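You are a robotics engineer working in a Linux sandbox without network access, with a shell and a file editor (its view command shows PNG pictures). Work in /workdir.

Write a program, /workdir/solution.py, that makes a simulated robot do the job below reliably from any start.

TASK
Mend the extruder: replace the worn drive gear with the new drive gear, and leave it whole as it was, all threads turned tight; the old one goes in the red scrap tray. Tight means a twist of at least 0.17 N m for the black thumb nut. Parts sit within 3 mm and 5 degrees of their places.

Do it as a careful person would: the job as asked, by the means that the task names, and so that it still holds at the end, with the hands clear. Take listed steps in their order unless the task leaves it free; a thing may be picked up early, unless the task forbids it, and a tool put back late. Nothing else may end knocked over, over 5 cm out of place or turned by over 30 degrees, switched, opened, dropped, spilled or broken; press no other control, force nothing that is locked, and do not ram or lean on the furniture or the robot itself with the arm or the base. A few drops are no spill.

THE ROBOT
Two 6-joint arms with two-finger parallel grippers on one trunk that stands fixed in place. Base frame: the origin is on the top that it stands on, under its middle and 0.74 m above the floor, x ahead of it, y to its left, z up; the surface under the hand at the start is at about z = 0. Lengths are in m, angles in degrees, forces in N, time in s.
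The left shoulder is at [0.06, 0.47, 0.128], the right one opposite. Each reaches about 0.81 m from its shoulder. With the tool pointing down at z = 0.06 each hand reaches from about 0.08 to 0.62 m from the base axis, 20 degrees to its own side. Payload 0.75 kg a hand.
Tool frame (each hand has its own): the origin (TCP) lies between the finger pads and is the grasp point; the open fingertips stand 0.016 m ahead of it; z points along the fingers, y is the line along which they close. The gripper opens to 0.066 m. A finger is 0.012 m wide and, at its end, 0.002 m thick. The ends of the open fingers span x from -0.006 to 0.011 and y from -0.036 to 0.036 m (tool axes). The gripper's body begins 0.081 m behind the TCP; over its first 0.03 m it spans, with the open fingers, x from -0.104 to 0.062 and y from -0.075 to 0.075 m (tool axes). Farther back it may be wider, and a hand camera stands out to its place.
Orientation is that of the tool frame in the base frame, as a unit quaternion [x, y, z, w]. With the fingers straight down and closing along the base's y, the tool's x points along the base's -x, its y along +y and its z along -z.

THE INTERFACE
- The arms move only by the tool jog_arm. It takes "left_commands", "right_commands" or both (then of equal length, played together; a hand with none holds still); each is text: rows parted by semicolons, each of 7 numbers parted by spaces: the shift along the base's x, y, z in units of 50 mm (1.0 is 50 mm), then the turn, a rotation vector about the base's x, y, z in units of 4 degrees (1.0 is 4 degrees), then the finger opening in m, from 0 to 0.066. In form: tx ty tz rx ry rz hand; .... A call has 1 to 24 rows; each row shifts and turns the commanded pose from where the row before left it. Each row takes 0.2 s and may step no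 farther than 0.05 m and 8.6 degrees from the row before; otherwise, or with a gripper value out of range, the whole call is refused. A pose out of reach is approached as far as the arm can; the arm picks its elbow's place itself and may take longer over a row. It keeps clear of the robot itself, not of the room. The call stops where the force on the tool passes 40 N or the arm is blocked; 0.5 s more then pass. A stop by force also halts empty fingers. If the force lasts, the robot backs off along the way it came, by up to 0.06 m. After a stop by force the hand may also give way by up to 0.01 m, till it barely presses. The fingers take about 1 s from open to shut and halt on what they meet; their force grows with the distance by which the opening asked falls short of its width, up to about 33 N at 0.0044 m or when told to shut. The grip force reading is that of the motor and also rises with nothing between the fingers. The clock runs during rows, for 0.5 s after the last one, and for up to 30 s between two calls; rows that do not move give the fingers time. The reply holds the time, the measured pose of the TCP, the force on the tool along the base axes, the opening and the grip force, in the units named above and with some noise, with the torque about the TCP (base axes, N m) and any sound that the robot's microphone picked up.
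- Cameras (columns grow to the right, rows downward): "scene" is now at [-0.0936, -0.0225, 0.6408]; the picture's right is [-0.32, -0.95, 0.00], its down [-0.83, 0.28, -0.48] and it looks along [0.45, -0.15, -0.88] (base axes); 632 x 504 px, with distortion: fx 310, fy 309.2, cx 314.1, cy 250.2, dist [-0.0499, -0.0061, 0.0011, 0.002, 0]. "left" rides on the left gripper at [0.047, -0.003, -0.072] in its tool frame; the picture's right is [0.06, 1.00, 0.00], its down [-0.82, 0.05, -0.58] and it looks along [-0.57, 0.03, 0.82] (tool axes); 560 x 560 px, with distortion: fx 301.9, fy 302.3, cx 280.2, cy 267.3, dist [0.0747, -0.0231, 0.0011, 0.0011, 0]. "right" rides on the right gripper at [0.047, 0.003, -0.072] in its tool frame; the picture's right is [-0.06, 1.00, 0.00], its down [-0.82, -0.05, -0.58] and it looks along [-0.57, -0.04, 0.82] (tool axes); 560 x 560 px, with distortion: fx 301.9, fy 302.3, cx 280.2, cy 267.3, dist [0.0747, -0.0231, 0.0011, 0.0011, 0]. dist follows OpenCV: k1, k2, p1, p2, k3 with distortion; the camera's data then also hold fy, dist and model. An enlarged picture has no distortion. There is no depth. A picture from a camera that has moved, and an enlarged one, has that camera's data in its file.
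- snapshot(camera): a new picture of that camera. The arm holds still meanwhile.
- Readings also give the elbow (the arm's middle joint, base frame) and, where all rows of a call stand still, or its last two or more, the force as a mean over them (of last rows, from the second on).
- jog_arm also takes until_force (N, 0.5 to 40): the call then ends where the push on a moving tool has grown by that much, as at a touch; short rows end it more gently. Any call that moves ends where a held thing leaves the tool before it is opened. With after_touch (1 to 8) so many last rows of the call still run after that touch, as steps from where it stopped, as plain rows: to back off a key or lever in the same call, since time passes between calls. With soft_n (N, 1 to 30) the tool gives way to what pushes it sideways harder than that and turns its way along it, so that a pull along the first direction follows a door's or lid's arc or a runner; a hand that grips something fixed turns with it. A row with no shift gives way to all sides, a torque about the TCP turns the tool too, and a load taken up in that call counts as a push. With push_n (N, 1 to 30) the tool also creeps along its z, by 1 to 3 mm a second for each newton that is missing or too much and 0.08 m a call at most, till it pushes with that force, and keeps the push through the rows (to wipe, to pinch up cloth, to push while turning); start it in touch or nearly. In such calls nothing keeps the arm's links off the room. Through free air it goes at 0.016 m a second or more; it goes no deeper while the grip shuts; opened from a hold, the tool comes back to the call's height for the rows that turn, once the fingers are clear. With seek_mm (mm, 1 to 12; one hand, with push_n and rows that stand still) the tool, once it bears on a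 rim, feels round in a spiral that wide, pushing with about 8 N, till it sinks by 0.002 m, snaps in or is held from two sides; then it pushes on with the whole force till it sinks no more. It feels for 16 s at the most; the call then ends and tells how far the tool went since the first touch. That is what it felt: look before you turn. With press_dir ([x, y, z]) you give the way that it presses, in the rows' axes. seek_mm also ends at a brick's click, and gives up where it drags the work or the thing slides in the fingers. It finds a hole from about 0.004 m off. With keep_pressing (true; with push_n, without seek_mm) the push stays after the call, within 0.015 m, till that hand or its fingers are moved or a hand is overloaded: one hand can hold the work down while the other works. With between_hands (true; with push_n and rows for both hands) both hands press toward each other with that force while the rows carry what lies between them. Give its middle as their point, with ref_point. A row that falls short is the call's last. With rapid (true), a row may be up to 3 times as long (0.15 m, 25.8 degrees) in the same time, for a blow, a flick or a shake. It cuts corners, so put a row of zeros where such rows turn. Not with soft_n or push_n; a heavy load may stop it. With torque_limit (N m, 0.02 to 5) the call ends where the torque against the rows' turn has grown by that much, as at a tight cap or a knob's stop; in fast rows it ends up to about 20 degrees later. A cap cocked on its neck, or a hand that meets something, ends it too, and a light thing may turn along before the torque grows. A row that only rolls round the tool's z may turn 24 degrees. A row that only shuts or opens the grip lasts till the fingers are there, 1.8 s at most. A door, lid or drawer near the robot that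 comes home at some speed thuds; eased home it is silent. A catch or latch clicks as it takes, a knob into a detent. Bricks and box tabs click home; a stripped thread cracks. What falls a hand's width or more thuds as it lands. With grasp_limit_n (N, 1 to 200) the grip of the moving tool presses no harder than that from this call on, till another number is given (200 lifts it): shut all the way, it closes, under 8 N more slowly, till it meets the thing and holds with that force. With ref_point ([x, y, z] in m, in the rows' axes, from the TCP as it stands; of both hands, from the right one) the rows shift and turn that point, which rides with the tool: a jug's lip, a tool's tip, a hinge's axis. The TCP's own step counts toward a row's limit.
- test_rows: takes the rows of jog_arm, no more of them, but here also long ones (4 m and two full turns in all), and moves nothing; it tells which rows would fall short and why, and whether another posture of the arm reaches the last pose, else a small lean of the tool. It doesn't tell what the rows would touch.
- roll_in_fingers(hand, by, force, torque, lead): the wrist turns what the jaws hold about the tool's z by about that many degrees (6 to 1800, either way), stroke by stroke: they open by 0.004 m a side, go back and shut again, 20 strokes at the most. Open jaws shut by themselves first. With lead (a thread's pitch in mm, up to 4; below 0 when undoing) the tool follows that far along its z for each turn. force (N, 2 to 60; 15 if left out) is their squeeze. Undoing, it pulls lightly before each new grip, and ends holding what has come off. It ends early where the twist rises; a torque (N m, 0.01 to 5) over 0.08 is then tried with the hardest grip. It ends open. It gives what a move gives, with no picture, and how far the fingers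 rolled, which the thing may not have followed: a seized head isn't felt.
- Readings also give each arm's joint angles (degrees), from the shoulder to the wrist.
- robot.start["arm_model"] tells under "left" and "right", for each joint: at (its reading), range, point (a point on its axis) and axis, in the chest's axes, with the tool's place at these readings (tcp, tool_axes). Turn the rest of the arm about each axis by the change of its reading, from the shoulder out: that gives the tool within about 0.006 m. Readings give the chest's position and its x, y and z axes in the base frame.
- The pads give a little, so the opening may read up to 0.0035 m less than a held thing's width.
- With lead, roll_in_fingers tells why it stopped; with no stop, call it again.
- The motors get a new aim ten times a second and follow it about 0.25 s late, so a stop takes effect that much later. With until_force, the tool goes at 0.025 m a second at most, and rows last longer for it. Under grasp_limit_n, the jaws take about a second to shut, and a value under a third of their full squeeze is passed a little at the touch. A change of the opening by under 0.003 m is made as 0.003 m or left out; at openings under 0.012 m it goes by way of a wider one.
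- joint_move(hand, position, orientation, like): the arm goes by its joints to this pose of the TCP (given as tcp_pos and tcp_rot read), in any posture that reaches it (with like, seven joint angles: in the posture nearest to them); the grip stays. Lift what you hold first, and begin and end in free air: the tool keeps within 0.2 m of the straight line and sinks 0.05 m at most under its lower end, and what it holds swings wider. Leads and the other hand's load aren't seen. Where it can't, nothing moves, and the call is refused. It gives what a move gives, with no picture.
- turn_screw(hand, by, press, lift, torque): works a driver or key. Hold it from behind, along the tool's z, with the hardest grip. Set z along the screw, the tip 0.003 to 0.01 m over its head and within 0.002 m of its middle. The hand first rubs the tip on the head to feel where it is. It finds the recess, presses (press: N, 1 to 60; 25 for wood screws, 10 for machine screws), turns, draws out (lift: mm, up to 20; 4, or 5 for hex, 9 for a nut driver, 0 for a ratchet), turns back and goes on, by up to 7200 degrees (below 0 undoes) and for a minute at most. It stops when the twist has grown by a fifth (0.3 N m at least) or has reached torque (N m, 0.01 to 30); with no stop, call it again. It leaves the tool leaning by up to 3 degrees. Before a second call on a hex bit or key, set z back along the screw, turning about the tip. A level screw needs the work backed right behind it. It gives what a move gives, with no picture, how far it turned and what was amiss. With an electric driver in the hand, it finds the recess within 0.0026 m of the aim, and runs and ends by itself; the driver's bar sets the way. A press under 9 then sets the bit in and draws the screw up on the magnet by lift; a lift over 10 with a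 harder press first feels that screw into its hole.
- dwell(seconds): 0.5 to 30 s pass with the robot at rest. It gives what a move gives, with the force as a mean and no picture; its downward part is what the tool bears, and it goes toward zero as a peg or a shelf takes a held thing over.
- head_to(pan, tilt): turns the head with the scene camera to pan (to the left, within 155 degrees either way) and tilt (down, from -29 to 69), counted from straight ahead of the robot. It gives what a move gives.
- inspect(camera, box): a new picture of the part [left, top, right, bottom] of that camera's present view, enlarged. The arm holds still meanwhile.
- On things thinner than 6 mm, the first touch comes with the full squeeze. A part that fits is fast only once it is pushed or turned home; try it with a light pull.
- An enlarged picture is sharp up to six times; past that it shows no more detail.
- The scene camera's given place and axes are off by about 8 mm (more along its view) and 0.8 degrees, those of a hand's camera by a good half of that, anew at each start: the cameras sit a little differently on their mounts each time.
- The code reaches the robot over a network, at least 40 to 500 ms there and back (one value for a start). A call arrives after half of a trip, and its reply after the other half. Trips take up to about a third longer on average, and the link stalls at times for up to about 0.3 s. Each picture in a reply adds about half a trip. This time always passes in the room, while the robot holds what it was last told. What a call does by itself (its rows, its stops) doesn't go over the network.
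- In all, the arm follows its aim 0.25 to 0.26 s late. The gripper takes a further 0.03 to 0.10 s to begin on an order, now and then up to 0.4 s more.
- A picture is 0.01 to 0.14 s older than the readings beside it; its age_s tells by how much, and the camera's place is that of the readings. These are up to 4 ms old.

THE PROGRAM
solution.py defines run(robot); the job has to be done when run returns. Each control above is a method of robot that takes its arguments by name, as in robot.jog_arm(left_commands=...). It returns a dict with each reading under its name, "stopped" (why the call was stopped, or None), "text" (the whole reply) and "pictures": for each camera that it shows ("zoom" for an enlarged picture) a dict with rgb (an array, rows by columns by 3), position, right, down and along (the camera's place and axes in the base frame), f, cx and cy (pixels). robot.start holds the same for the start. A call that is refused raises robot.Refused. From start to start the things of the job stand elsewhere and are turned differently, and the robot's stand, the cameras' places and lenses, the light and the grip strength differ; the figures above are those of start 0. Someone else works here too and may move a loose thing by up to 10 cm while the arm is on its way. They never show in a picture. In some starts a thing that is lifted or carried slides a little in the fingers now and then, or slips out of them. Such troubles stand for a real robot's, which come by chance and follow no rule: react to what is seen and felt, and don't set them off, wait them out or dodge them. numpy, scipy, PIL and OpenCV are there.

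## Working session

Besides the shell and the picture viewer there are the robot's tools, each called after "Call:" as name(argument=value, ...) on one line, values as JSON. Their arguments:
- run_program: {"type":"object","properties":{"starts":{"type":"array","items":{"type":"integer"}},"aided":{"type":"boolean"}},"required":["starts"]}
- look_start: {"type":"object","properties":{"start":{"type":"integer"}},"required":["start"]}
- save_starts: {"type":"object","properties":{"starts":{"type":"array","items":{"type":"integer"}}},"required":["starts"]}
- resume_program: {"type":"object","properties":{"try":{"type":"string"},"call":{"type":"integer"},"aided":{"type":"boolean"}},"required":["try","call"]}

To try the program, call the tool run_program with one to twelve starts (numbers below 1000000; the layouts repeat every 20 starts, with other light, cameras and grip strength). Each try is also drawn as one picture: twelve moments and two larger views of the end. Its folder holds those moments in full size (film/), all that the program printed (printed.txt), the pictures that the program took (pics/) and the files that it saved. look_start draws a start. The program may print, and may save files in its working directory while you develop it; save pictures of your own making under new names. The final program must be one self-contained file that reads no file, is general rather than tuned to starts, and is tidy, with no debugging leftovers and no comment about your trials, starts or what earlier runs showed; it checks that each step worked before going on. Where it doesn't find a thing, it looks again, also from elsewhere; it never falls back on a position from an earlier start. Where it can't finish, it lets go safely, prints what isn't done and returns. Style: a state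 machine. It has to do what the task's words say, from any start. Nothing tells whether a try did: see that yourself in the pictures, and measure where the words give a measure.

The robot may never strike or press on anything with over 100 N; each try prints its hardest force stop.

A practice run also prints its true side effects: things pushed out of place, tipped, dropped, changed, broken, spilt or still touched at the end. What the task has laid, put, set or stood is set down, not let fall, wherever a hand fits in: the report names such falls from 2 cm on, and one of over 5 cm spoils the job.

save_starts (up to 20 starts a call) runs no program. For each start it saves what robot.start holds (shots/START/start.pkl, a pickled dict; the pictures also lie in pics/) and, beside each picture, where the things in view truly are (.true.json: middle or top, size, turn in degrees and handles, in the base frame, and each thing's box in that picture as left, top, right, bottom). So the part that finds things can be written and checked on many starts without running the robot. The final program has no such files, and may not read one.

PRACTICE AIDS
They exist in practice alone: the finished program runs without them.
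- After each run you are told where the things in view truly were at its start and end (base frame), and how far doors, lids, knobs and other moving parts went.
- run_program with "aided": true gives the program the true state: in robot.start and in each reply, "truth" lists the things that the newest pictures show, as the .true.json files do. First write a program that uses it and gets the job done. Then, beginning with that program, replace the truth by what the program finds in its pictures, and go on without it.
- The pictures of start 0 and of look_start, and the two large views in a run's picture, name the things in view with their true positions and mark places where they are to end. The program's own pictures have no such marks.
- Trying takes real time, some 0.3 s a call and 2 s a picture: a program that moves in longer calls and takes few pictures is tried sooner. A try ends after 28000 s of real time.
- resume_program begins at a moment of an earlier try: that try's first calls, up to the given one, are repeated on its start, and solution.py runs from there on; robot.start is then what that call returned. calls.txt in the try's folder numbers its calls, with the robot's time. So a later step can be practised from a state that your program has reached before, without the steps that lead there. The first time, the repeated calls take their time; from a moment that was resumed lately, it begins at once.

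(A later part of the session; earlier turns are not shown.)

```bash
cd /workdir && cat src/c_things.py src/d_arm.py
```

```text
# ------------------------------------------------------------------ the things

PAD = 3.5            # middle of the finger pads along the tool's x
TIPS = 16            # the fingertips along the tool's z
MIDDLE = at(z=80)    # middle of the stack, in the extruder's frame


def body_shape():
    """The extruder without its loose parts; x runs from the pin past the shaft to the stud."""
    shape = Shape()
    shape.box((-65, -50, 0), (65, 50, 11.6), radius=0.6, step=3)
    shape.box((-27.35, -27.35, 11.6), (27.35, 27.35, 22.4))
    shape.box((-21, -21, 8), (21, 21, 52), edges=False)
    shape.box((-31.05, -21, 51.8), (31.05, 21, 57.7), radius=1.4)
    for x, y in ((1, 1), (1, -1), (-1, 1), (-1, -1)):
        shape.ring(15.55 * x, 15.55 * y, 58.2, 2.42, 12)
    for x, radius, foot, top in ((-24, 3.05, 79.5, 87.9), (0, 2.55, 62, 87.9), (24, 3.05, 79.5, 102.4)):
        shape.rod(x, 0, foot, top - 3, radius)
        shape.ring(x, 0, top, 1.95, 16)
    for x in (-24, 24):
        shape.rod(x, 0, 58, 78.8, 4.5, weight=0.3)
    shape.ring(-12.9, 0, 64, 4.7, weight=0.5)
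    return shape


def cover_shape():
    shape = Shape()
    shape.box((-34, -15, 0), (34, 15, 10))
    for x in (-24, 0, 24):
        shape.bore(x, 0, 10, 3.25)
    return shape


def nut_shape():
    shape = Shape()
    shape.wheel(24, 11.6, 12.25, 4.4, 14, hub=7, step=0.5)
    shape.bore(0, 0, 14, 3.3)
    return shape


def gear_shape():
    shape = Shape()
    shape.wheel(17, 9.05, 10.8, 8.3, 20, hub=7, step=0.7)
    shape.bore(0, 0, 20, 2.75, weight=2)
    return shape


def leaflet_shape():
    """The leaning board of the leaflet, from the middle of its foot."""
    shape = Shape()
    corners = np.array([[0, -210, 0], [0, 210, 0], [140, 210, 265], [140, -210, 265]])
    for a, b in zip(corners, np.roll(corners, -1, axis=0)):
        shape.line(a, b, step=12)
    shape.solid([*corners + [0.5, 0, 0], *corners * [0, 1, 0] + [190, 0, 0]])
    return shape


def tray_shape(side, height):
    """The walls of a tray."""
    shape, half = Shape(), side / 2
    for inner, outer in ((-half, 5 - half), (half - 5, half)):
        shape.box((inner, -half, -9), (outer, half, height), edges=False)
        shape.box((-half, inner, -9), (half, outer, height), edges=False)
    return shape


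def finger_shape(opening):
    shape = Shape()
    y = opening / MM / 2 - 0.05
    a, b, c = np.array([[PAD + 5.04, y, TIPS], [PAD - 5.04, y, TIPS], [PAD + 5.04, y + 1.6, TIPS]])
    inner, outer = np.array([-7.8, 2.2, -22]), np.array([4, 10.5, -22])
    roots = [b + 2.5 * inner, c + 2.5 * outer, a + [10, 5.5, -55], b + [-19.5, 26.25, -55]]
    for side in (-1, 1):
        mirror = np.array([1, side, 1])
        for start, end, step in ((a, b, 0.6), (a, c, 0.35), (b, b + inner, 1), (c, c + 0.7 * outer, 1)):
            shape.line(start * mirror, end * mirror, step=step, trim=step)
        shape.solid(np.array([a, b, c, *roots]) * mirror + [0, 0.1 * side, -0.1])
    return shape


def finger_points(opening):
    """Points all over the fingers when they are so far (mm) apart."""
    tip = np.array([[[x, y, 0] for x in np.linspace(-5, 5, 6)] for y in (0, 1.6)]).reshape(-1, 3)
    root = np.array([[[x, y, -55] for x in np.linspace(-24.5, 15, 6)] for y in (5.5, 28)]).reshape(-1, 3)
    points = np.vstack([tip + u * (root - tip) for u in np.linspace(0, 1, 15)]) + [PAD, opening / 2, TIPS]
    return np.r_[points, points * [1, -1, 1]] * MM


def red(r, g, b):
    return (r > 1.5 * g) & (r > 1.35 * b)


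def blue(r, g, b):
    return (b > 1.5 * r) & (b > 1.15 * g)


def gold(r, g, b):
    return (r > 1.5 * b) & (g > 1.25 * b) & (g > 0.55 * r)


def dark(r, g, b):
    return np.clip(2 - 2.4 * np.maximum(np.maximum(r, g), b), 0, 1)


@dataclass(eq=False)
class Part:
    name: str
    shape: Shape
    colour: object
    seat: np.ndarray     # its pose in the extruder's frame
    entry: float         # height over the seat at which it meets the tip of its post
    height: float
    width: float         # between the fingers
    tips: float          # height of the fingertips when they grip it
    lean: float = 0      # of the tool that fits it, by preference
    tooth: float = 0     # angle from tooth to tooth; none if it is not round
    hole: float = 0      # the hole that meets its post first, along its x

    def middle(self, T):
        return apply(T, [0, 0, self.height * MM / 2])

    def bottom(self, T):
        return apply(T, np.array(self.shape.marks)[:, :3])[:, 2].min()

    def stood(self, T, spot):
        """The shift that brings the part from T to rest on the spot."""
        return pose(position=spot - np.r_[self.middle(T)[:2], self.bottom(T)])

    def span(self, tool, T):
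        """Its width (mm) along the line on which the tool closes."""
        return self.height if abs(tool[:3, 1] @ T[:3, 2]) > 0.7 else self.width


OVERHEAD = -28           # the lean that puts the hand's camera on the axis of what it holds
BODY, LEAFLET, SCRAP_TRAY, PARTS_TRAY = body_shape(), leaflet_shape(), tray_shape(112, 25), tray_shape(102, 11)
NUT = Part("thumb nut", nut_shape(), dark, at(24, 0, 89), 13, 14, 23.4, 4.5, OVERHEAD, 15)
COVER = Part("cover", cover_shape(), red, at(0, 0, 79), 23, 10, 29.6, 2, hole=24)
WORN_GEAR = Part("worn gear", gear_shape(), dark, at(0, 0, 58), 29.5, 20, 20.4, 9, 0, 360 / 17)
NEW_GEAR = Part("new gear", gear_shape(), gold, at(0, 0, 58), 29.5, 20, 20.4, 9, OVERHEAD, 360 / 17)


# ------------------------------------------------------------------ an arm

JOINTS = [0, 1, 3, 4, 5, 6]                   # the six that move
SHOULDER, ELBOW, PITCH, ROLL = 1, 2, 4, 5
ROW_UNITS = np.array([50, 50, 50, 4, 4, 4.0])
ROW_GRAIN = np.array([0.1, 0.1, 0.1, 0.04, 0.04, 0.04])    # the robot rounds finer steps
GRIPPER_LOW, GRIPPER_HIGH = np.array([-104, -75, -140]), np.array([62, 75, -81])


def grained(row):
    return np.round(row / ROW_GRAIN) * ROW_GRAIN


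class Arm:
    """Kinematics, calibration and motion of one arm.

    q holds the joint readings. The calibration (six joint offsets, then the shift and turn of
    the camera on its mount) makes true poses of them. The joints trail their aim by a bias
    and, in the direction of travel, by a dead band. Every free move teaches both of these,
    and any shift of the commanded pose, which the robot does not report.
    """

    def __init__(self, robot, side):
        self.robot, self.side = robot, side
        model, chest = robot.start["arm_model"][side], np.array(robot.start["chest position"])
        self.zero, self.limits = np.array(model["at"])[JOINTS], np.array(model["range"])[JOINTS]
        self.points, self.axes = np.array(model["point"])[JOINTS] + chest, unit(np.array(model["axis"])[JOINTS])
        self.home = pose(Rotation.from_matrix(np.array(model["tool_axes"]).T).as_matrix(), model["tcp"] + chest)
        self.base, self.roll_sign = self.points[SHOULDER], -np.sign(self.axes[ROLL] @ self.home[:3, 2])
        self.calibration, self.calibrated = np.zeros(12), False
        self.lag = np.array([0, -1, -0.2, 0, 0, 0, 0.1, 1.15, 0.3, 0, 0, 0])
        self.lag_doubt = variances(0.08, 0.4, 0.3, 0.1, 0.1, 0.15, 0.05, 0.3, 0.15, 0, 0, 0, 2, 2, 5)
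        self.read(robot.start)
        self.opening = round(self.width * MM, 3)
        self.mount = inv(self.pose) @ View(robot.start["pictures"][side]).pose
        self.command = self.pose
        lag = np.cross(self.command[:3, 2], [0, 0, -1])
        if norm(lag) < 0.03:                  # it has been told to point straight down
            self.command = moved(self.command, np.r_[0, 0, 0, np.degrees(lag)])
        self.aim = self.inverse(self.command)

    def forward(self, q):
        """The tool's pose and the Jacobian (mm and degrees a degree) at these joint angles."""
        T, axes, points = np.eye(4), [], []
        for R, axis, point in zip(turn(self.axes * (q - self.zero)[:, None]), self.axes, self.points):
            axes.append(T[:3, :3] @ axis)
            points.append(apply(T, point))
            T = T @ pose(R, point - R @ point)
        T = T @ self.home
        return T, np.c_[np.radians(np.cross(axes, T[:3, 3] - points)) / MM, axes].T

    def inverse(self, T):
        """Joint readings that put the tool at T, or stretch the arm towards it."""
        a, elbow, wrist = self.axes, self.points[ELBOW], self.points[PITCH]
        upper, fore, target = elbow - self.base, wrist - elbow, apply(T @ inv(self.home), wrist) - self.base
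        bend = (target @ target - upper @ upper - fore @ fore) / (2 * norm(upper) * norm(fore))
        d = np.zeros(6)
        d[2] = np.degrees(np.arccos(np.clip(bend, -1, 0.985))) - angle_about(a[2], upper, fore)
        d[0] = angle_about(a[0], upper + fore, target)
        d[1] = angle_about(a[1], upper + turn(a[2] * d[2]) @ fore, turn(-a[0] * d[0]) @ target)
        rest = turn(-a[2] * d[2]) @ turn(-a[1] * d[1]) @ turn(-a[0] * d[0]) @ T[:3, :3] @ self.home[:3, :3].T
        d[4] = np.degrees(np.arccos(np.clip(a[3] @ rest @ a[5], -1, 1))) - angle_about(a[4], a[3], a[5])
        d[3] = angle_about(a[3], turn(a[4] * d[4]) @ a[5], rest @ a[5])
        d[5] = angle_about(a[5], a[4], turn(-a[4] * d[4]) @ turn(-a[3] * d[3]) @ rest @ a[4])
        return wrapped(self.zero + d - self.calibration[:6])

    def strain(self, T):
        """How awkward it is to hold the tool at T; infinite where the arm cannot."""
        q = self.inverse(T)
        slack = np.minimum(q - self.limits[:, 0], self.limits[:, 1] - q)
        if q[ELBOW] < 28 or q[PITCH] < 12 or slack.min() < 8:
            return np.inf
        return np.square(np.maximum([60 - q[ELBOW], q[ELBOW] - 130, 40 - q[PITCH], 30 - slack.min()], 0) / 12).sum()

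    @property
    def pose(self):
        return self.forward(self.q + self.calibration[:6])[0]

    def roll(self, T=None):
        """The last joint's angle, now or at T, counted anticlockwise as seen from behind the tool."""
        return (self.q if T is None else self.inverse(T))[ROLL] * self.roll_sign

    def read(self, reply):
        q = np.array(reply[f"{self.side}_joint angles"])[JOINTS]
        T = pose(Rotation.from_quat(reply[f"{self.side}_tcp_rot"]).as_matrix(), reply[f"{self.side}_tcp_pos"])
        self.q = q + self.correction(q, T, np.full(6, 0.04))
        self.width = reply[f"{self.side}_opening"] / MM
        self.twist = reply[f"{self.side}_wrist_torque"][2]

    def correction(self, q, T, freedom):
        """The change of q, of about the given size for each joint, that brings the tool closer to T."""
        F, J = self.forward(q)
        return np.linalg.solve(J.T @ J / 0.01 + np.diag(freedom ** -2.0), J.T @ gap(F, T) / 0.01)

    def jog(self, rows, aim, hold=2, **options):
        """Play rows of shift (mm) and turn (degrees) that end at this joint aim. Returns what stopped them, if anything."""
        rows, lead = [*rows, *[np.zeros(6)] * hold], np.r_[(self.aim - self.q)[:ROLL], 0]
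        for k in range(0, len(rows), 24):
            text = ";".join(" ".join(f"{v:.4f}" for v in (*row / ROW_UNITS, self.opening)) for row in rows[k:k + 24])
            reply = self.robot.jog_arm(**{f"{self.side}_commands": text}, **options)
            self.read(reply)
            if reply["stopped"]:
                self.aim, self.command = self.q + lead, self.forward(self.q + lead)[0]
                self.lag_doubt += variances(np.full(6, 0.3), np.zeros(6), 3, 3, 10)
                return reply["stopped"]
        self.aim, self.command = aim, reduce(moved, rows, self.command)
        return None

    def send(self, aims, **options):
        rows, T = [], self.command
        for q in aims:
            N = self.forward(q)[0]
            step = gap(T, N)
            for left in range(int(max(norm(step[:3]) / 49, norm(step[3:]) / 8.5)) + 1, 0, -1):
                rows.append(grained(gap(T, N) / left))
                T = moved(T, rows[-1])
        return self.jog(rows, aims[-1], **options)

    def spin(self, angle, pace=22, **options):
        """Turn the last joint alone, anticlockwise as seen from behind the tool, by at most pace degrees a row."""
        count = int(abs(angle) / pace) + 1
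        rows = [grained(np.r_[0, 0, 0, -self.command[:3, 2] * angle / count])] * count
        self.lag_doubt[:6, :6] += variances(np.full(6, abs(angle) / 2000))
        return self.jog(rows, self.aim + np.eye(6)[ROLL] * angle * self.roll_sign, **options)

    def follow(self, way, free, **options):
        """Drive the joints through these readings, making up for their lag."""
        start = q = self.q
        bias, band = self.lag[:6], np.maximum(self.lag[6:], 0)
        side, run, aims = np.clip((self.aim - q - bias) / (band + 1e-6), -1, 1), np.zeros(6), []
        for goal in way:
            step = goal - q
            new_side = np.where(abs(step) > 0.02, np.sign(step), 0)
            if np.abs((new_side - side) * band).max() > 0.4:
                aims.append(q + bias + new_side * band)
            aims.append(goal + bias + new_side * band)
            q, side, run = goal, new_side, np.where(run * step < 0, 0, run) + step
        stopped = self.send(aims, **options)
        drift = min(0.4, 0.07 + 0.01 * np.abs(self.q - start)[:ROLL].max())
        self.lag_doubt[:6, :6] += variances(np.array([0.3, 1, 0.6, 0.3, 0.5, 0.5]) * drift)
        if free and not stopped:
            self.learn_lag(side, np.where(np.abs(run) > 0.15, 0, band))
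        return stopped

    def learn_lag(self, side, slack):
        """A Kalman update from where the joints came to rest, each on the given side of its dead band."""
        to_joints = inv(self.forward(self.q)[1])
        H = np.c_[np.eye(6), np.diag(side), -to_joints[:, :3]]
        noise = to_joints @ variances(0.5, 0.5, 0.5, 0.2, 0.2, 0.2) @ to_joints.T + variances(slack + 0.03)
        gain = self.lag_doubt @ H.T @ inv(H @ self.lag_doubt @ H.T + noise)
        change, shift = np.split(gain @ (self.aim - self.q - H[:, :12] @ self.lag), [12])
        self.lag, self.lag_doubt = np.clip(self.lag + change, -3, 3), self.lag_doubt - gain @ H @ self.lag_doubt
        self.command, self.aim = at(*shift) @ self.command, self.aim + to_joints[:, :3] @ shift

    def route(self, stops, step=25):
        """Joint readings along straight lines through the stops, at most step mm apart."""
        offsets, way, here, poses = self.calibration[:6], [self.q], self.pose[:3, 3], []
        for T in stops:
            q0, q1, shift = way[-1], self.inverse(T), T[:3, 3] - here
            count = int(max(norm(shift) / MM / step, np.abs(q1 - q0).max() / 8)) + 1
            for u in np.arange(1, count + 1) / count:
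                poses.append(pose(self.forward(q0 + u * (q1 - q0) + offsets)[0][:3, :3], here + u * shift))
                way.append(self.inverse(poses[-1]))
            here = T[:3, 3]
        way, freedom = np.array(way[1:]), np.full(6, 2.0)
        if np.abs(way[:, SHOULDER] - self.q[SHOULDER]).max() < 0.4:    # not worth crossing its dead band
            way[:, SHOULDER], freedom[SHOULDER] = self.q[SHOULDER], 1e-4
        if norm(gap(self.forward(way[-1] + offsets)[0], stops[-1])[:3]) > 30:
            raise Setback(f"the {self.side} arm does not reach so far")
        return [q + np.clip(self.correction(q + offsets, T, freedom), -1.5, 1.5) for q, T in zip(way, poses)]

    def go(self, *stops, step=25):
        """Move through free air."""
        stopped = self.follow(self.route(stops, step), free=True)
        if stopped:
            raise Setback(f"the {self.side} arm was stopped: {stopped}")

    def push(self, *stops, step=3, **options):
        """Move while in touch with something. Returns why the move was stopped, if it was."""
        return self.follow(self.route(stops, step), free=False, **options)

    def settle(self, T, across=0.8, height=2, tries=5):
        """Go to T, and again until the tool rests that close (mm) to it."""
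        for _ in range(tries):
            miss = gap(self.pose, T)
            if norm(miss[:2]) < across and abs(miss[2]) < height and norm(miss[3:]) < 1.2:
                return
            self.go(T, step=8)

    def descend(self, T, across=0.8):
        """Come down on T in two moves, so that the second one knows the lag."""
        self.go(raised(T, 20), raised(T, 9), step=8)
        self.settle(T, across)

    def set_fingers(self, millimetres):
        self.opening = millimetres * MM
        self.jog([], self.aim, hold=3 if millimetres else 1)

    def camera(self, q, calibration):
        return self.forward(q + calibration[:6])[0] @ moved(self.mount, calibration[6:])

    def look(self, point=None, half=280):
        """A view of so many pixels to each side of a point; without a point, of the whole picture."""
        camera = self.camera(self.q, self.calibration)
        local = np.array([0, 0, 1]) if point is None else apply(inv(camera), point)
        x, y = np.clip(local[:2] / local[2] * 302 + [280, 267], half, 560 - half).astype(int).tolist()
        view = View(self.robot.inspect(camera=self.side, box=[x - half, y - half, x + half, y + half])["pictures"]["zoom"])
        view.pose, view.blockers = camera, [(finger_shape(self.width * MM), self.pose)]
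        return view

    def sight_fingers(self):
        """Where the camera sees the point between the fingertips, in its own frame."""
        tip = np.array([PAD, 0, TIPS]) * MM
        view = self.look(apply(self.pose, tip), 150)
        fingers, view.blockers = view.blockers[0][0], []
        search = Search(view, fingers, self.pose, tip, (2, 2, 2, 0.3, 0.3, 0.3))
        T, score = max(search.fit(self.pose), search.scan([self.pose], 6), key=lambda found: found[1])
        return apply(inv(view.pose) @ T, tip) if score > 0.4 else None

    def calibrate(self, sightings, extruder, doubt, tip=None):
        """Fit the calibration to sightings (q, pose in the camera) of the extruder and to the fingertips.

        Returns the extruder's pose and how badly the sightings agree with it.
        """
        sigmas = np.array([2, 1.5, 1.5, 2.5, 2.5, 2.5, 4, 4, 4, 0.4, 0.4, 0.4, doubt, doubt, 1.5])

        def placed(x):
            return upright(np.r_[extruder[:2, 3] + x[12:14] * MM, 0], heading(extruder) + x[14])

        def misses(x):
            rows = [x / sigmas]
            if tip is not None:
                rows.append((apply(moved(self.mount, x[6:12]), tip) / MM - [PAD, 0, TIPS]) / [0.2, 0.2, 0.3])
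            for q, seen in sightings:
                miss = gap(placed(x) @ MIDDLE, self.camera(q, x[:12]) @ seen @ MIDDLE)
                rows.append(miss / [0.3, 0.3, 0.6, 0.15, 0.15, 0.12])
            return np.hstack(rows)

        x = np.zeros(15)
        for _ in range(4):
            miss = misses(x)
            J = np.array([misses(x + d) - miss for d in 1e-3 * np.eye(15)]).T / 1e-3
            x = x - np.linalg.lstsq(J, miss, rcond=None)[0]
        self.calibration = x[:12]
        return placed(x), np.sqrt(np.mean(misses(x) ** 2))
```

```bash
cd /workdir && sed -n 1,400p src/e_job.py
```

```text
# ------------------------------------------------------------------ the job

WHOLE = [NEW_GEAR, COVER, NUT]
TRAVEL = 145         # height of the tool between places
POLE = np.array([[0, 0, z] for z in np.arange(0, 0.6, 0.02)])
BOARD = np.array([[0.14 * u, y, 0.265 * u] for u in np.linspace(0, 1, 11) for y in np.linspace(-0.21, 0.21, 15)])
CORE = np.array([[x, 0, z] for x in (-0.02, 0, 0.02) for z in (0.045, 0.076)])
ROOM = 32            # from the gripper to the leaflet, the axis of the head's pole and the extruder's core
TIGHT = 0.37         # twist reading (N m) to turn the nut to; it includes the wrist's friction
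THREAD_PITCH, THREAD_LENGTH = 1.0, 6.2
NUT_OPENING = 36
MAX_SETBACKS, MAX_STEPS = 16, 150


def grasps(part, along, wish):
    """Poses of the tool in the part's frame, each with a penalty for leaning otherwise than wished."""
    for lean in (wish, *range(-50, 51, 10)):
        height = part.tips + 4 * np.cos(np.radians(lean)) + 4 * abs(np.sin(np.radians(lean)))
        for half in (0,) if part.tooth else (0, 180):
            yield at(along, 0, height) @ turned(z=half) @ turned(y=180 - lean) @ at(-PAD, 0, 4 - TIPS), abs(lean - wish) / 6


def in_reach(position):
    return -0.2 < position[0] < 0.55 and abs(position[1]) < 0.5


def apart(a, b):
    """The level distance (mm) between two points."""
    return norm(a[:2] - b[:2]) / MM


class Job:
    """The state machine. Each state is a method; what is known of the things decides the next one."""

    def __init__(self, robot):
        self.robot = robot
        self.left, self.right = self.arms = Arm(robot, "left"), Arm(robot, "right")
        self.random = np.random.default_rng(0)
        self.scene, self.scene_shift, self.obstacles = None, np.zeros(3), POLE
        self.extruder = self.scrap_tray = self.parts_tray = None
        self.stack = [WORN_GEAR, COVER, NUT]     # what is on the extruder, from below
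        self.rise = 0                            # height of the top one over its seat
        self.places = {}                         # poses of the parts that lie about
        self.lost = {}                           # last known poses of the parts that are missing
        self.holder = self.held = self.in_hand = None
        self.setbacks = 0
        self.upset = self.ready = self.surveyed = self.scrapped = self.tight = self.checked = False

    # ---- the machine

    def next_part(self):
        """The loose part that is due: the worn gear for the tray, then what the stack lacks."""
        if self.stack != WHOLE[:len(self.stack)] or self.stack == WHOLE or self.rise > 2:
            return None
        return WHOLE[len(self.stack)] if self.scrapped else WORN_GEAR

    def next_state(self):
        if self.upset:
            return self.regroup
        if not self.surveyed:
            return self.survey
        if self.held is WORN_GEAR:
            return self.scrap
        if self.held:
            return self.fit if self.ready else self.park
        if self.lost:
            return self.search
        if self.next_part():
            return self.pick_up
        if self.stack != WHOLE:
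            return self.unscrew if self.stack[-1] is NUT else self.take_off
        if not self.tight:
            return self.tighten
        return None if self.checked else self.check

    def run(self):
        for _ in range(MAX_STEPS):
            state = self.next_state()
            if state is None:
                print("the extruder is mended")
                return
            self.enter(state)
            if self.setbacks >= MAX_SETBACKS:
                break
        self.give_up()

    def enter(self, state):
        print(state.__name__)
        try:
            state()
        except (Setback, self.robot.Refused) as setback:
            print(f"  {setback}")
            self.setbacks += 1
            self.upset = True

    def give_up(self):
        self.enter(self.regroup)
        if self.held:
            self.enter(self.park)
        self.enter(self.withdraw)
        undone = [f"the {part.name} is not fitted" for part in WHOLE if part not in self.stack or WORN_GEAR in self.stack]
        undone += ["the worn gear is not in the scrap tray"] * (not self.scrapped)
        undone += ["the nut is not tight"] * (not self.tight)
        print("not done:", ", ".join(undone) or "the last check")

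    # ---- states

    def withdraw(self):
        for arm in self.arms:
            self.rest(arm)

    def survey(self):
        """Draw the arms back and find the things with the scene camera; after a setback, from another angle."""
        self.withdraw()
        pan, nod = self.random.uniform(-1, 1, 2) * min(self.setbacks, 3) * [5, 2]
        self.robot.head_to(pan=pan, tilt=62 + nod)
        self.scene = self.scene_view()
        self.find_extruder()
        self.find_leaflet()
        self.scrap_tray, self.parts_tray = self.find_tray(self.scene, red, 0.018), self.find_tray(self.scene, blue, 0.008)
        if WORN_GEAR in self.stack:
            self.places[NEW_GEAR] = upright(self.parts_tray * [1, 1, 0] + [0, 0, 0.006], 0)
        self.surveyed = True

    def unscrew(self):
        arm = self.nearer_arm(NUT)
        self.approach_nut(arm)
        undone = self.rise
        for _ in range(30):
            first, last = self.stroke(arm)
            if undone > THREAD_LENGTH + 0.3 and self.rise > THREAD_LENGTH - 1.4:
                in_hand = self.grip_nut(arm, last, PAD)
                if self.comes_along(arm, in_hand):
                    self.hold(arm, NUT, in_hand)
                    self.draw_off()
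                    return
            self.grip_nut(arm, first)
            undone += self.turn_nut(arm, last - first, press=0)[0]
        raise Setback("the nut does not come off")

    def take_off(self):
        part = self.stack[-1]
        arm = self.right if part is WORN_GEAR else self.nearer_arm(part)
        self.overlook(arm)
        seat = self.extruder @ raised(part.seat, self.rise)
        options = [(*self.best_turn(arm, part, seat, G, True), penalty) for G, penalty in grasps(part, 0.4 * part.hole, 0)]
        cost, goal, _ = min(options, key=lambda option: option[0] + option[2])
        if not np.isfinite(cost):
            raise Setback(f"the {arm.side} arm does not reach the {part.name}")
        goal = inv(self.extruder) @ goal
        arm.opening = (part.width + 18) * MM
        self.travel(arm, raised(self.extruder @ goal, 45))
        self.see_extruder(arm)
        arm.descend(self.extruder @ goal)
        self.shut_on(arm, part, self.extruder @ raised(part.seat, self.rise))
        self.draw_off()

    def park(self):
        self.put_down(self.free_spot())

    def scrap(self):
        arm = self.holder
        self.see_scrap_tray(arm)
        self.put_down(self.scrap_tray * [1, 1, 0] + [0, 0, 0.004])
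        self.see_scrap_tray(arm)

    def pick_up(self):
        """Take up the part that is due. If it has moved, note where it is now and begin anew."""
        part = self.next_part()
        arm, goal = self.plan_pick(part)
        self.make_way(arm)
        arm.opening = (part.width + 18) * MM
        self.travel(arm, raised(goal, 45))
        goal = self.see_part(arm, part, goal, 35)
        if goal is not None:
            arm.descend(goal, 0.9)
            goal = self.see_part(arm, part, goal, 0)
        if goal is not None:
            arm.settle(goal, 0.9)
            self.shut_on(arm, part, self.places[part])
            arm.go(raised(arm.pose, 20), step=8)
            self.see_held()
            self.ready = True

    def fit(self):
        """Put the held part on its post, after a look past it at the extruder."""
        arm, part, G = self.holder, self.held, inv(self.in_hand)
        cost, goal = self.best_turn(arm, part, self.extruder @ part.seat, G, True)
        if not np.isfinite(cost):
            raise Setback(f"the {arm.side} arm does not reach the seat of the {part.name}")
        asides = [at(*self.extruder[:2, 1] * side, part.entry + 25) @ goal for side in (-40, 40)]
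        self.travel(arm, min(asides, key=lambda T: self.cost(arm, T)))
        self.see_extruder(arm, 8)
        self.engage()
        self.lower()
        self.leave_on_post()

    def tighten(self):
        arm = self.nearer_arm(NUT)
        self.approach_nut(arm)
        for _ in range(30):
            first, last = self.stroke(arm)
            self.grip_nut(arm, last)
            resisted = self.turn_nut(arm, first - last, 4.5, pace=22 if self.rise > 2 else 8, torque_limit=0.15)[1]
            if resisted and self.rise > 3:       # the thread has not started straight
                self.grip_nut(arm, first)
                self.turn_nut(arm, last - first, press=0)
            elif resisted and self.twist_home(arm, first, last):
                self.tight = True
                return
        raise Setback("the nut does not get tight")

    def check(self):
        view = self.overlook(self.nearer_arm(NUT))
        for part in (COVER, NUT):
            height = self.height_on_post(view, part)
            if height is None or height > 2:
                raise Setback(f"the {part.name} is not seated")
        self.withdraw()
        self.checked = True

    def regroup(self):
        """After a setback: leave a part that is on a post there, and free the fingers of the nut."""
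        self.upset = self.ready = self.surveyed = False
        for arm in self.arms:
            if arm is not self.holder:
                self.release_nut(arm)
        if self.held:
            self.holder.push(self.holder.pose)
            miss = self.off_seat()
            if self.holder.width < self.held.width - 6:
                self.lose(self.held, self.holder.pose @ self.in_hand)
            elif norm(miss[:2]) < 5 and miss[2] < self.held.entry - 2:
                self.lower()
                self.leave_on_post()

    def search(self):
        """Find a missing part: on its post, round where it last was, or wherever the scene camera shows a thing of its size."""
        part, last = next(iter(self.lost.items()))
        here = last[:3, 3] * [1, 1, 0]
        if apart(here, self.extruder[:3, 3]) < 80 and self.found_on_post(part):
            return
        seen = sorted(self.strangers(self.scene, part), key=lambda spot: apart(spot, here))
        ring = [here + 0.12 * turn([0, 0, yaw])[0] for yaw in self.random.uniform(0, 90) + np.arange(0, 360, 90)]
        for spot in (here, *seen[:3], *ring):
            arm = min(self.arms, key=lambda arm: norm(spot - arm.base))
            T = self.viewpoint(arm, spot, 150)
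            if self.cost(arm, T) > 15:
                continue
            self.make_way(arm)
            self.travel(arm, T)
            for centre in sorted(self.strangers(arm.look(), part), key=lambda centre: apart(centre, spot))[:4]:
                guess = upright(centre * [1, 1, 0], heading(last))
                T, score = self.find_part(arm.look(centre, 47 if part.tooth else 100), part, guess, (10, 10, 4, 1, 1, 45), 15)
                if score > 0.5:
                    self.note(part, T @ turned(z=180 * (abs(wrapped(heading(T) - heading(last))) > 90)))
                    return
        raise Setback(f"the {part.name} is not to be found")

    # ---- what is where

    def note(self, part, T):
        self.places[part] = T
        self.lost.pop(part, None)
        if part is WORN_GEAR:
            self.scrapped = apart(T[:3, 3], self.scrap_tray) < 45

    def hold(self, arm, part, in_hand):
        self.holder, self.held, self.in_hand = arm, part, in_hand
        self.ready = False
        self.places.pop(part, None)
        if part in self.stack:
            self.stack.remove(part)
            self.rise = 0

    def lose(self, part, T):
        print(f"  the {part.name} is missing")
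        self.lost[part] = T
        self.places.pop(part, None)
        if part is self.held:
            self.holder.opening = (part.width + 18) * MM
            self.holder = self.held = None

    # ---- finding things

    def scene_view(self, box=None):
        reply = self.robot.inspect(camera="scene", box=box) if box else self.robot.snapshot(camera="scene")
        view = View(reply["pictures"]["zoom" if box else "scene"])
        view.pose[:3, 3] += self.scene_shift
        return view

    def assembly(self, without=()):
        return joined((BODY, at()), *[(part.shape, raised(part.seat, self.rise * (part is self.stack[-1])))
                                      for part in self.stack if part not in without])

    def find_extruder(self):
        known = self.extruder
        patches = [centre for centre, sides in self.scene.coloured(red, 0.075) if in_reach(centre) and 20 < sides[0] < 105]
        for centre in sorted(patches, key=lambda centre: centre[0] if known is None else apart(centre, known[:3, 3])):
            x, y = np.clip(self.scene.project(centre), [75, 60], self.scene.size - [75, 60]).astype(int).tolist()
            search = Search(self.scene_view([x - 75, y - 60, x + 75, y + 60]), self.assembly(),
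                            upright(centre * [1, 1, 0], 0), MIDDLE[:3, 3], (30, 30, 10, 1, 1, 300))
            yaws = heading(known) + np.arange(-80, 81, 5) if self.calibrated else range(0, 360, 5)
            T, score = search.scan([search.swung(search.guess, z=yaw) for yaw in yaws], 45, 10)
            if score > 0.48:
                T = upright(self.scene.at_height(self.scene.project(T[:3, 3]), 0), heading(T))
                if not self.calibrated or norm(gap(known, T) / [15, 15, 15, 6, 6, 6]) > 1:
                    self.extruder = T
                return
        if not self.lost:        # a missing part may be what hides it
            raise Setback("the extruder is not in sight")

    def find_leaflet(self):
        """Search the table beyond the extruder for the leaflet, so as to keep clear of it."""
        guess = upright(self.extruder[:3, 3] * [1, 0, 0] + [0.18, 0, 0], 0)
        search = Search(self.scene, leaflet_shape(), guess, np.zeros(3), (150, 150, 6, 1, 1, 20))
        starts = [guess @ at(x, y) @ turned(z=yaw) for x in range(-120, 121, 60) for y in range(-200, 201, 100)
                  for yaw in range(-24, 25, 4)]
        T, score = search.scan(starts, 60, 10)
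        if score > 0.45:
            self.obstacles = np.r_[POLE, apply(T, BOARD)]

    def find_tray(self, view, colour, z):
        trays = [(abs(sides - 112).sum(), *centre) for centre, sides in view.coloured(colour, z)
                 if in_reach(centre) and 85 < sides[1] and sides[0] < 145 and apart(centre, self.extruder[:3, 3]) > 80]
        if not trays:
            raise Setback(f"the {colour.__name__} tray is not in sight")
        return np.array(min(trays)[1:])

    def see_scrap_tray(self, arm):
        """Look at the red tray from above until it is seen in the same place twice."""
        for _ in range(4):
            self.travel(arm, self.viewpoint(arm, self.scrap_tray, 150))
            before, self.scrap_tray = self.scrap_tray, self.find_tray(arm.look(), red, 0.018)
            if apart(before, self.scrap_tray) < 10:
                break
        if WORN_GEAR in self.places:
            self.note(WORN_GEAR, self.places[WORN_GEAR])

    def strangers(self, view, part):
        """Where the view shows things of the part's size that are not accounted for."""
        known = [T[:3, 3] for T in self.places.values()]
        return [centre for centre in view.blots(part.length)
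                if in_reach(centre) and all(apart(centre, other) > 20 for other in known)
                and norm(self.obstacles - centre, axis=1).min() > 0.03]

    def see_extruder(self, arm, doubt=3, without=(), point=None):
        """Look at the extruder from where the hand is, and note its pose. Parts to do without only hide it."""
        view = arm.look(apply(self.extruder, MIDDLE[:3, 3]) if point is None else point, 150)
        blockers = [(part.shape, self.extruder @ raised(part.seat, self.rise)) for part in without]
        if self.holder is arm:
            blockers.append((self.held.shape, arm.pose @ self.in_hand))
        swing = min(doubt / 2, 1 + doubt / 6)
        search = Search(view, self.assembly(without), self.extruder, MIDDLE[:3, 3],
                        (doubt, doubt, doubt, swing, swing, 1.5 * swing), blockers)
        T, score = search.locate(12 + 2 * doubt, rounds=8 if doubt > 1 else 0)
        if score < 0.5:
            raise Setback("the extruder is not where it was")
        self.extruder = T
        return view

    @property
    def calibrated(self):
        return any(arm.calibrated for arm in self.arms)

    def make_way(self, arm):
        """Draw the other arm back. The first time that this one is to work, calibrate it on the extruder."""
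        self.rest(self.left if arm is self.right else self.right)
        if not arm.calibrated:
            self.calibrate(arm)

    def overlook(self, arm, without=()):
        """Bring an empty hand over the extruder and look at it."""
        self.make_way(arm)
        self.travel(arm, self.viewpoint(arm, apply(self.extruder, [0, 0, 0.09]), 55))
        return self.see_extruder(arm, 8, without or [NUT] * (NUT in self.stack))

    def calibrate(self, arm):
        before, sightings, doubt = self.extruder, [], 5 if self.calibrated else 10
        arm.opening, arm.calibration = 0.04, np.zeros(12)
        for distance, roll, lean in ((90, 0, 0), (60, 120, 20), (55, 0, 25), (60, -120, 5)):
            self.travel(arm, self.viewpoint(arm, apply(self.extruder, [0, 0, 0.09]), distance, roll, lean))
            view = self.see_extruder(arm, (20, 10, 8, 8)[len(sightings)])
            sightings.append((arm.q, inv(view.pose) @ self.extruder))
            self.extruder, misfit = arm.calibrate(sightings, before, doubt)
        shift = (self.extruder - before)[:3, 3]
        if misfit > 2.5 or (norm(shift) > 0.025 and not self.setbacks):
            raise Setback("the views of the extruder do not agree")
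        self.extruder, misfit = arm.calibrate(sightings, before, doubt, arm.sight_fingers())
        if misfit > 2.5:
            self.extruder, _ = arm.calibrate(sightings, before, doubt)
        if not self.calibrated:
            self.scene_shift, self.scrap_tray, self.parts_tray = shift, self.scrap_tray + shift, self.parts_tray + shift
            self.scene.pose[:3, 3] += shift
            self.places = {part: pose(position=shift) @ T for part, T in self.places.items()}
            self.find_leaflet()
        arm.calibrated = True

    def find_part(self, view, part, guess, doubt, reach=0):
        """The part's pose and the score of the fit, trying each phase of its teeth."""
```

```bash
cd /workdir && sed -n 400,760p src/e_job.py
```

```text
        """The part's pose and the score of the fit, trying each phase of its teeth."""
        search = Search(view, part.shape, guess, np.array([0, 0, part.height * MM]), doubt)
        starts = [search.swung(guess, z=part.tooth * k / 4) for k in ((-2, -1, 0, 1) if part.tooth else (0,))]
        best = max((search.fit(T, (7, 5, 3.5, 2.5, 2, 1.5, 1.5)) for T in starts), key=lambda found: found[1])
        if reach and best[1] < 0.7:
            if not part.tooth:
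                starts = [search.swung(guess, z=yaw) for yaw in np.arange(-2 * doubt[5], 2 * doubt[5] + 1, 4)]
            best = max(best, search.scan(starts, reach, 8), key=lambda found: found[1])
        return best

    def see_part(self, arm, part, goal, reach):
        """Look at a part that lies about. Returns the goal for the tool, corrected; none if the part has moved."""
        before = self.places[part]
        doubt = (12, 12, 2, 1, 1, 8) if reach else (2, 2, 1.5, 0.7, 0.7, 8)
        T, score = self.find_part(arm.look(before[:3, 3], 100 if part.tooth and not reach else 150), part, before, doubt, reach)
        if score < 0.45:
            self.lose(part, before)
            return None
        T = T @ turned(z=heading(inv(T) @ before)) if part.tooth else T
        self.note(part, T)
        return T @ inv(before) @ goal if apart(T[:3, 3], before[:3, 3]) < 8 else None

    def height_on_post(self, view, part, near=0, spread=2):
        """How high (mm) the part sits over its seat, or None if it is not on its post."""
        seat = self.extruder @ part.seat
        fits = [self.find_part(view, part, raised(seat, z), (0.3, 0.3, 3, 0.5, 0.5, 8 if part.tooth else 0.5))
                for z in np.arange(max(near - spread, 0), near + spread + 0.1, 2)]
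        T, score = max(fits, key=lambda found: found[1])
        miss = (inv(seat) @ T)[:3, 3] / MM
        return max(miss[2], 0) if score > 0.42 and norm(miss[:2]) < 2 else None

    def found_on_post(self, part):
        """Look whether the part sits on its post, and if so add it to the stack."""
        view = self.overlook(self.nearer_arm(part), [part])
        height = self.height_on_post(view, part, part.entry / 2, part.entry / 2)
        if height is not None:
            self.stack.append(part)
            self.rise = height
            self.lost.pop(part)
        return height is not None

    # ---- moving about

    def nearer_arm(self, part):
        return min(self.arms, key=lambda arm: norm((self.extruder @ part.seat)[:3, 3] - arm.base))

    def room(self, T):
        """The distance (mm) from the gripper's body at T to the nearest obstacle or the table."""
        points = self.obstacles if self.extruder is None else np.r_[self.obstacles, apply(self.extruder, CORE)]
        local = apply(inv(T), points) / MM
        lowest = T[2, 3] / MM + np.minimum(T[2, :3] * GRIPPER_LOW, T[2, :3] * GRIPPER_HIGH).sum()
        return min(norm(np.maximum(np.maximum(GRIPPER_LOW - local, local - GRIPPER_HIGH), 0), axis=1).min(), lowest + 8)

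    def cost(self, arm, T):
        """How badly T suits the arm, as a place to work at and to lift from."""
        crowding = max(ROOM + 8 - self.room(T), 0) / 4
        return arm.strain(T) + arm.strain(self.aloft(T)) / 3 + crowding ** 2

    @staticmethod
    def aloft(T):
        return raised(T, max(TRAVEL - T[2, 3] / MM, 0))

    def viewpoint(self, arm, point, distance, roll=0, lean=0):
        """A pose that points the tool at a point from so far (mm), leaning outwards or rolled as much as it needs."""
        x, y, _ = point - arm.base
        outward = upright(point, np.degrees(np.arctan2(y, x)))
        options = [(outward @ turned(y=180 - more) @ turned(z=roll + other) @ at(z=-distance), (more - lean) / 8 + abs(other) / 10)
                   for more in range(lean, 61, 5) for other in (0, -45, 45, -90, 90)]
        return min(options, key=lambda option: self.cost(arm, option[0]) + option[1])[0]

    def travel(self, arm, T):
        """Up, across and down to T; by a detour, and turning the hand there, where the way is tight."""
        up, over = self.aloft(arm.pose), self.aloft(T)
        spot = np.array([0.2, np.copysign(0.15, arm.base[1]), max(up[2, 3], over[2, 3])])
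        enough = min(ROOM, self.room(up) - 3, self.room(over) - 3)

        def tightest(stops):
            return min(enough, *(self.room(arm.forward(q + arm.calibration[:6])[0]) for q in arm.route([up, *stops])))

        across = max([over], [pose(up[:3, :3], spot), pose(over[:3, :3], spot), over], key=tightest)
        if up[2, 3] - arm.pose[2, 3] > 4 * MM:
            arm.go(up, step=15)
        arm.go(*across, T, step=30)

    def rest(self, arm):
        T = pose(turn([0, 180, 0]), [0.28, np.copysign(0.34, arm.base[1]), 0.2])
        if norm(gap(arm.pose, T)[:3]) > 50:
            self.travel(arm, T)

    # ---- handling parts

    def best_turn(self, arm, part, T, G, seated=False):
        """The cost and the tool's pose for the grasp G of the part at T, turned to suit the arm if the part is round.

        At a gear's seat the fingers have to close across the row of posts.
        """
        turns = [(0, 0)]
        if part.tooth:
            G = turned(z=np.degrees(np.arctan2(G[0, 1], G[1, 1]))) @ G
            turns = [(yaw, 0) for yaw in range(0, 360, 15)]
            if seated and part is not NUT:
                turns = [(yaw + half, (yaw / 30) ** 2) for yaw in range(-30, 31, 10) for half in (0, 180)]
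        options = [(T @ turned(z=yaw) @ G, penalty) for yaw, penalty in turns]
        return min(((self.cost(arm, P) + penalty + abs(arm.roll(P) - arm.roll()) / 200, P) for P, penalty in options),
                   key=lambda option: option[0])

    def plan_pick(self, part):
        """The arm and the tool's pose that suit the part best, both where it lies and at its seat."""
        options = []
        for arm in self.arms:
            for G, penalty in grasps(part, 0.9 * part.hole, part.lean):
                cost, goal = self.best_turn(arm, part, self.places[part], G)
                if np.isfinite(cost):
                    later = self.best_turn(arm, part, self.extruder @ part.seat, G, True)[0]
                    options.append((cost + penalty + min(later, 40), arm, goal))
        if not options:
            raise Setback(f"no arm reaches the {part.name}")
        return min(options, key=lambda option: option[0])[1:]

    def shut_on(self, arm, part, T):
        arm.set_fingers(0)
        if abs(arm.width - part.width) > 3:
            arm.set_fingers(part.width + 18)
            raise Setback(f"the fingers missed the {part.name}")
        in_hand = inv(arm.pose) @ T
        in_hand[1, 3] = 0
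        self.hold(arm, part, in_hand)

    def let_go(self):
        """Open the fingers and lift them clear. The part counts as missing until it has been seen."""
        arm, part = self.holder, self.held
        arm.set_fingers(part.width + 14)
        self.lost[part] = arm.pose @ self.in_hand
        self.holder = self.held = None
        arm.go(raised(arm.pose, 25), step=8)

    def see_held(self, view=None):
        """Measure how the part lies in the fingers, where it may have slid or swung."""
        arm, part = self.holder, self.held
        if arm.width < part.width - 6:
            raise Setback(f"the {part.name} slipped out of the fingers")
        guess, pads = arm.pose @ self.in_hand, arm.pose @ at(PAD, 0, TIPS - 4)
        view = view or arm.look(guess[:3, 3], 100 if part.tooth else 190)
        best = guess, 0
        for swing in (0, 8, -8, 16, -16, 26, -26):
            found = self.find_part(view, part, pads @ turned(y=swing) @ inv(pads) @ guess,
                                   (1.5, 1.5, 1.5, 3, 3, 8 if part.tooth else 1), 10)
            best = max(best, found, key=lambda found: found[1])
            if best[1] > (0.55 if part is NUT else 0.65):
                break
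        if best[1] > 0.42:
            self.in_hand = inv(arm.pose) @ best[0]
        return best[1]

    def draw_off(self):
        """Lift the held part straight up until it is clear of the posts; the extruder has to stay down."""
        arm, part = self.holder, self.held
        start, standing, stalls = arm.pose, self.extruder, 0
        while (left := part.entry + 8 - self.off_seat()[2]) > 3:
            height = gap(start, arm.pose)[2]
            stopped = arm.push(raised(start, height + min(left + 3, 10) + 2 * stalls), step=5)
            stalls += gap(start, arm.pose)[2] < height + 2
            if stopped or stalls > 3:
                raise Setback(f"the {part.name} does not lift off")
        self.see_held()
        self.see_extruder(arm, 3)
        if gap(standing, self.extruder)[2] > 6:
            arm.push(start, step=5)
            self.extruder = standing
            raise Setback(f"the {part.name} takes the extruder along")

    def free_spot(self):
        """A bare place on the table, clear of other things, that the arms reach at ease."""
        taken = [(self.extruder[:3, 3], 0.16), (self.scrap_tray, 0.12), (self.parts_tray, 0.12)]
        taken += [(T[:3, 3], 0.085) for T in self.places.values()]
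        tall = self.obstacles[self.obstacles[:, 2] > 0.05]
        around = np.array([[x, y, 0] for x in np.linspace(-0.05, 0.05, 9) for y in np.linspace(-0.05, 0.05, 9)])

        def cost(spot):
            pixels = np.clip(self.scene.project(spot + around), 0, self.scene.size - 1).astype(int)
            colours = self.scene.balanced[pixels[:, 1], pixels[:, 0]]
            odd = (colours.max(axis=1) > 1.3 * colours.min(axis=1)) | (abs(np.log(colours[:, 1] / np.median(colours[:, 1]))) > 0.4)
            crowding = sum(max(radius - norm((spot - centre)[:2]), 0) for centre, radius in taken)
            free = norm((tall - spot)[:, :2], axis=1).min()
            crowding += max(0.16 - free, 0) + max(0.22 - free, 0) / 10
            reaches = [norm((spot - arm.base)[:2]) for arm in (self.holder, self.nearer_arm(self.held))]
            awkward = max(0.28 - min(reaches), max(reaches) - 0.48, 0)
            return 20 * odd.mean() + 100 * crowding + 30 * awkward + norm(spot - self.extruder[:3, 3])

        return min((np.array([x, y, 0]) for x in np.arange(0.04, 0.42, 0.02) for y in np.arange(-0.36, 0.37, 0.02)), key=cost)

    def put_down(self, spot):
        """Stand the held part on the spot, and see that it stays there."""
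        arm, part = self.holder, self.held
        yaws = (0,) if part.tooth else range(0, 360, 15)
        goal = min((self.best_turn(arm, part, upright(spot, yaw), inv(self.in_hand)) for yaw in yaws), key=lambda option: option[0])[1]
        self.travel(arm, raised(goal, 22))
        self.see_held()
        goal = upright(spot, heading(arm.pose @ self.in_hand)) @ inv(self.in_hand)
        arm.go(raised(goal, 6), step=8)
        for _ in range(8):
            height = gap(goal, arm.pose)[2]
            stopped = arm.push(raised(goal, height - 2.5))
            if stopped or (height < 4 and height - gap(goal, arm.pose)[2] < 1):
                break
        self.let_go()
        self.note(part, self.lost[part])
        self.see_part(arm, part, goal, 10)

    def over_seat(self, height, shift=(0, 0), swivel=0):
        """The tool's pose that holds the part so high over its seat, shifted (mm) or turned about its post."""
        part = self.held
        seat = self.extruder @ part.seat
        if part.tooth:
            swivel = heading(inv(seat) @ self.holder.pose @ self.in_hand)
        return at(*shift, height) @ seat @ at(part.hole) @ turned(z=swivel) @ at(-part.hole) @ inv(self.in_hand)

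    def off_seat(self):
        """The shift (mm) and turn of the held part's hole from its seat."""
        hole = self.in_hand @ at(self.held.hole)
        return gap(self.over_seat(0) @ hole, self.holder.pose @ hole)

    def engage(self):
        """Feel for the post with light touches round the place where the camera puts it."""
        arm, part = self.holder, self.held
        outward = unit((self.extruder[:3, 3] - arm.base)[:2])
        for touch in range(16):
            if touch % 4 == 0:
                arm.go(self.over_seat(part.entry + 14), self.over_seat(part.entry + 6), step=8)
                view = self.see_extruder(arm, 0.8, point=(arm.pose @ self.in_hand)[:3, 3])
                self.see_held(view if part.tooth else None)
            spread = min(0.12 * touch, 1.0)
            shift = self.random.normal(size=2) * spread
            arm.settle(self.over_seat(part.entry + 2.5, shift), 0.35, 2, 5)
            stalls = 0
            while stalls < 3 and (height := min(self.off_seat()[2], part.entry + 1)) > part.entry - 4.2:
                rubs = [0] if stalls == 0 else np.array([1, -1, 0]) * (0.5 * stalls + 0.5 * spread)
                stopped = arm.push(*[self.over_seat(height - 4, shift + rub * outward) for rub in rubs], step=1.5)
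                stalls += 3 if stopped else height - self.off_seat()[2] < 0.8
            self.see_held()
            if self.off_seat()[2] < part.entry - 3.2:
                return
            arm.go(raised(arm.pose, part.entry + 5 - self.off_seat()[2]), step=8)
        raise Setback(f"the {part.name} does not go on its post")

    def lower(self):
        """Slide the engaged part down as far as it goes, wiggling it where it catches."""
        arm, part = self.holder, self.held
        floor = 7 if part is NUT else 0
        shift, stalls = np.clip(self.off_seat()[:2], -1, 1) / 2, 0
        for _ in range(40):
            height = self.off_seat()[2]
            if height < floor + min(1.8 * stalls, 3.6) or stalls > (3 if part.tooth else 12) or arm.width < part.width - 6:
                return
            if stalls % 4 == 2:
                self.see_held()
            wiggle = self.random.normal(size=(2, 3)) * min(0.4 * stalls, 1.5)
            arm.push(*[self.over_seat(max(height - 5, floor - 2.5), shift + w[:2] / 2, w[2]) for w in wiggle], step=2.5)
            stalls = stalls + 1 if height - self.off_seat()[2] < 0.8 else 0

    def leave_on_post(self):
        part = self.held
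        self.let_go()
        if not self.found_on_post(part):
            raise Setback(f"the {part.name} is not on its post")

    # ---- turning the nut

    def at_nut(self, yaw, offset=0.5):
        """The tool's pose for turning the nut, whose axis lies at this offset along the tool's x."""
        nut = raised(self.extruder @ NUT.seat, self.rise)
        return nut @ turned(z=yaw - heading(nut)) @ at(z=NUT.tips + 1 + TIPS) @ turned(y=180) @ at(-offset)

    def stroke(self, arm):
        """The ends of the longest run of headings that the wrist and the obstacles allow, in anticlockwise order."""
        yaws = np.arange(-150, 151, 7.5) - arm.roll(self.at_nut(0))
        rooms = np.array([self.room(self.at_nut(yaw)) for yaw in yaws])
        clear = rooms >= min(ROOM, np.percentile(rooms, 65))
        runs = np.split(np.arange(len(yaws)), np.flatnonzero(np.diff(clear)) + 1)
        return yaws[max((run for run in runs if clear[run[0]]), key=len)[[0, -1]]]

    def approach_nut(self, arm):
        self.rise = self.height_on_post(self.overlook(arm), NUT, 4, 4)
        if self.rise is None:
            self.rise = 0
            raise Setback("the nut is not on its stud")
        arm.opening = NUT_OPENING * MM
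        self.travel(arm, raised(self.at_nut(np.mean(self.stroke(arm))), 28))
        self.see_extruder(arm, 3, [NUT])
        arm.descend(self.at_nut(np.mean(self.stroke(arm))), 2)

    @staticmethod
    def release_nut(arm):
        if not arm.opening:
            arm.push(arm.pose, hold=1)
            arm.set_fingers(NUT_OPENING)

    def grip_nut(self, arm, yaw, offset=0.5):
        """Swing the open fingers round to the heading and shut them on the nut. Returns its pose in the hand."""
        self.release_nut(arm)
        if (low := gap(arm.pose, self.at_nut(yaw))[2]) > 2.5:
            arm.go(raised(arm.pose, low))
        if arm.spin(arm.roll(self.at_nut(yaw)) - arm.roll()):
            raise Setback("the hand cannot swing round the nut")
        height = self.height_on_post(self.see_extruder(arm, 3, [NUT]), NUT, self.rise, 0)
        self.rise = self.rise if height is None else height
        arm.settle(self.at_nut(yaw, offset))
        arm.set_fingers(0)
        if abs(arm.width - NUT.width) > 3:
            raise Setback("the fingers missed the nut")
        in_hand = inv(arm.pose) @ raised(self.extruder @ NUT.seat, self.rise)
        in_hand[1, 3] = 0
        return in_hand

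    def turn_nut(self, arm, angle, press, **options):
        """Bear down by press (mm) and turn the gripped nut anticlockwise. Returns how far it should have risen, and any stop."""
        arm.push(raised(arm.pose, -press), hold=1)
        roll = arm.roll()
        stopped = arm.spin(angle, **options)
        rise = (arm.roll() - roll) / 360 * THREAD_PITCH
        self.rise = max(self.rise + rise, 0)
        return rise, stopped

    def comes_along(self, arm, in_hand):
        """Pull lightly: does the gripped nut rise from the extruder? If not, go back down."""
        start = arm.pose
        if not arm.push(raised(start, 7)) and arm.width > NUT.width - 3:
            self.see_extruder(arm, 3, [NUT])
            if gap(self.extruder @ NUT.seat, arm.pose @ in_hand)[2] > self.rise + 2.2:
                return True
        arm.push(start)
        return False

    def twist_home(self, arm, first, last):
        """Turn the seated nut on in small steps until the twist shows that it is tight."""
        self.grip_nut(arm, min(last, (first + last) / 2 + 55), 1.5)
        twists, tight = [0], False
        for _ in np.arange(4, min(last - first, 110), 4):
            if arm.spin(-4, hold=1):
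                break
            twists.append(arm.twist)
            steady = np.convolve(twists, [0.5, 0.5], "valid")
            tight = steady.max() > 0.28
            if steady[-1] > TIGHT or (tight and steady.argmax() < len(steady) - 3):
                break
        print(f"  twist on the nut: {max(twists):.2f} N m")
        self.release_nut(arm)
        return tight


def run(robot):
    Job(robot).run()
```

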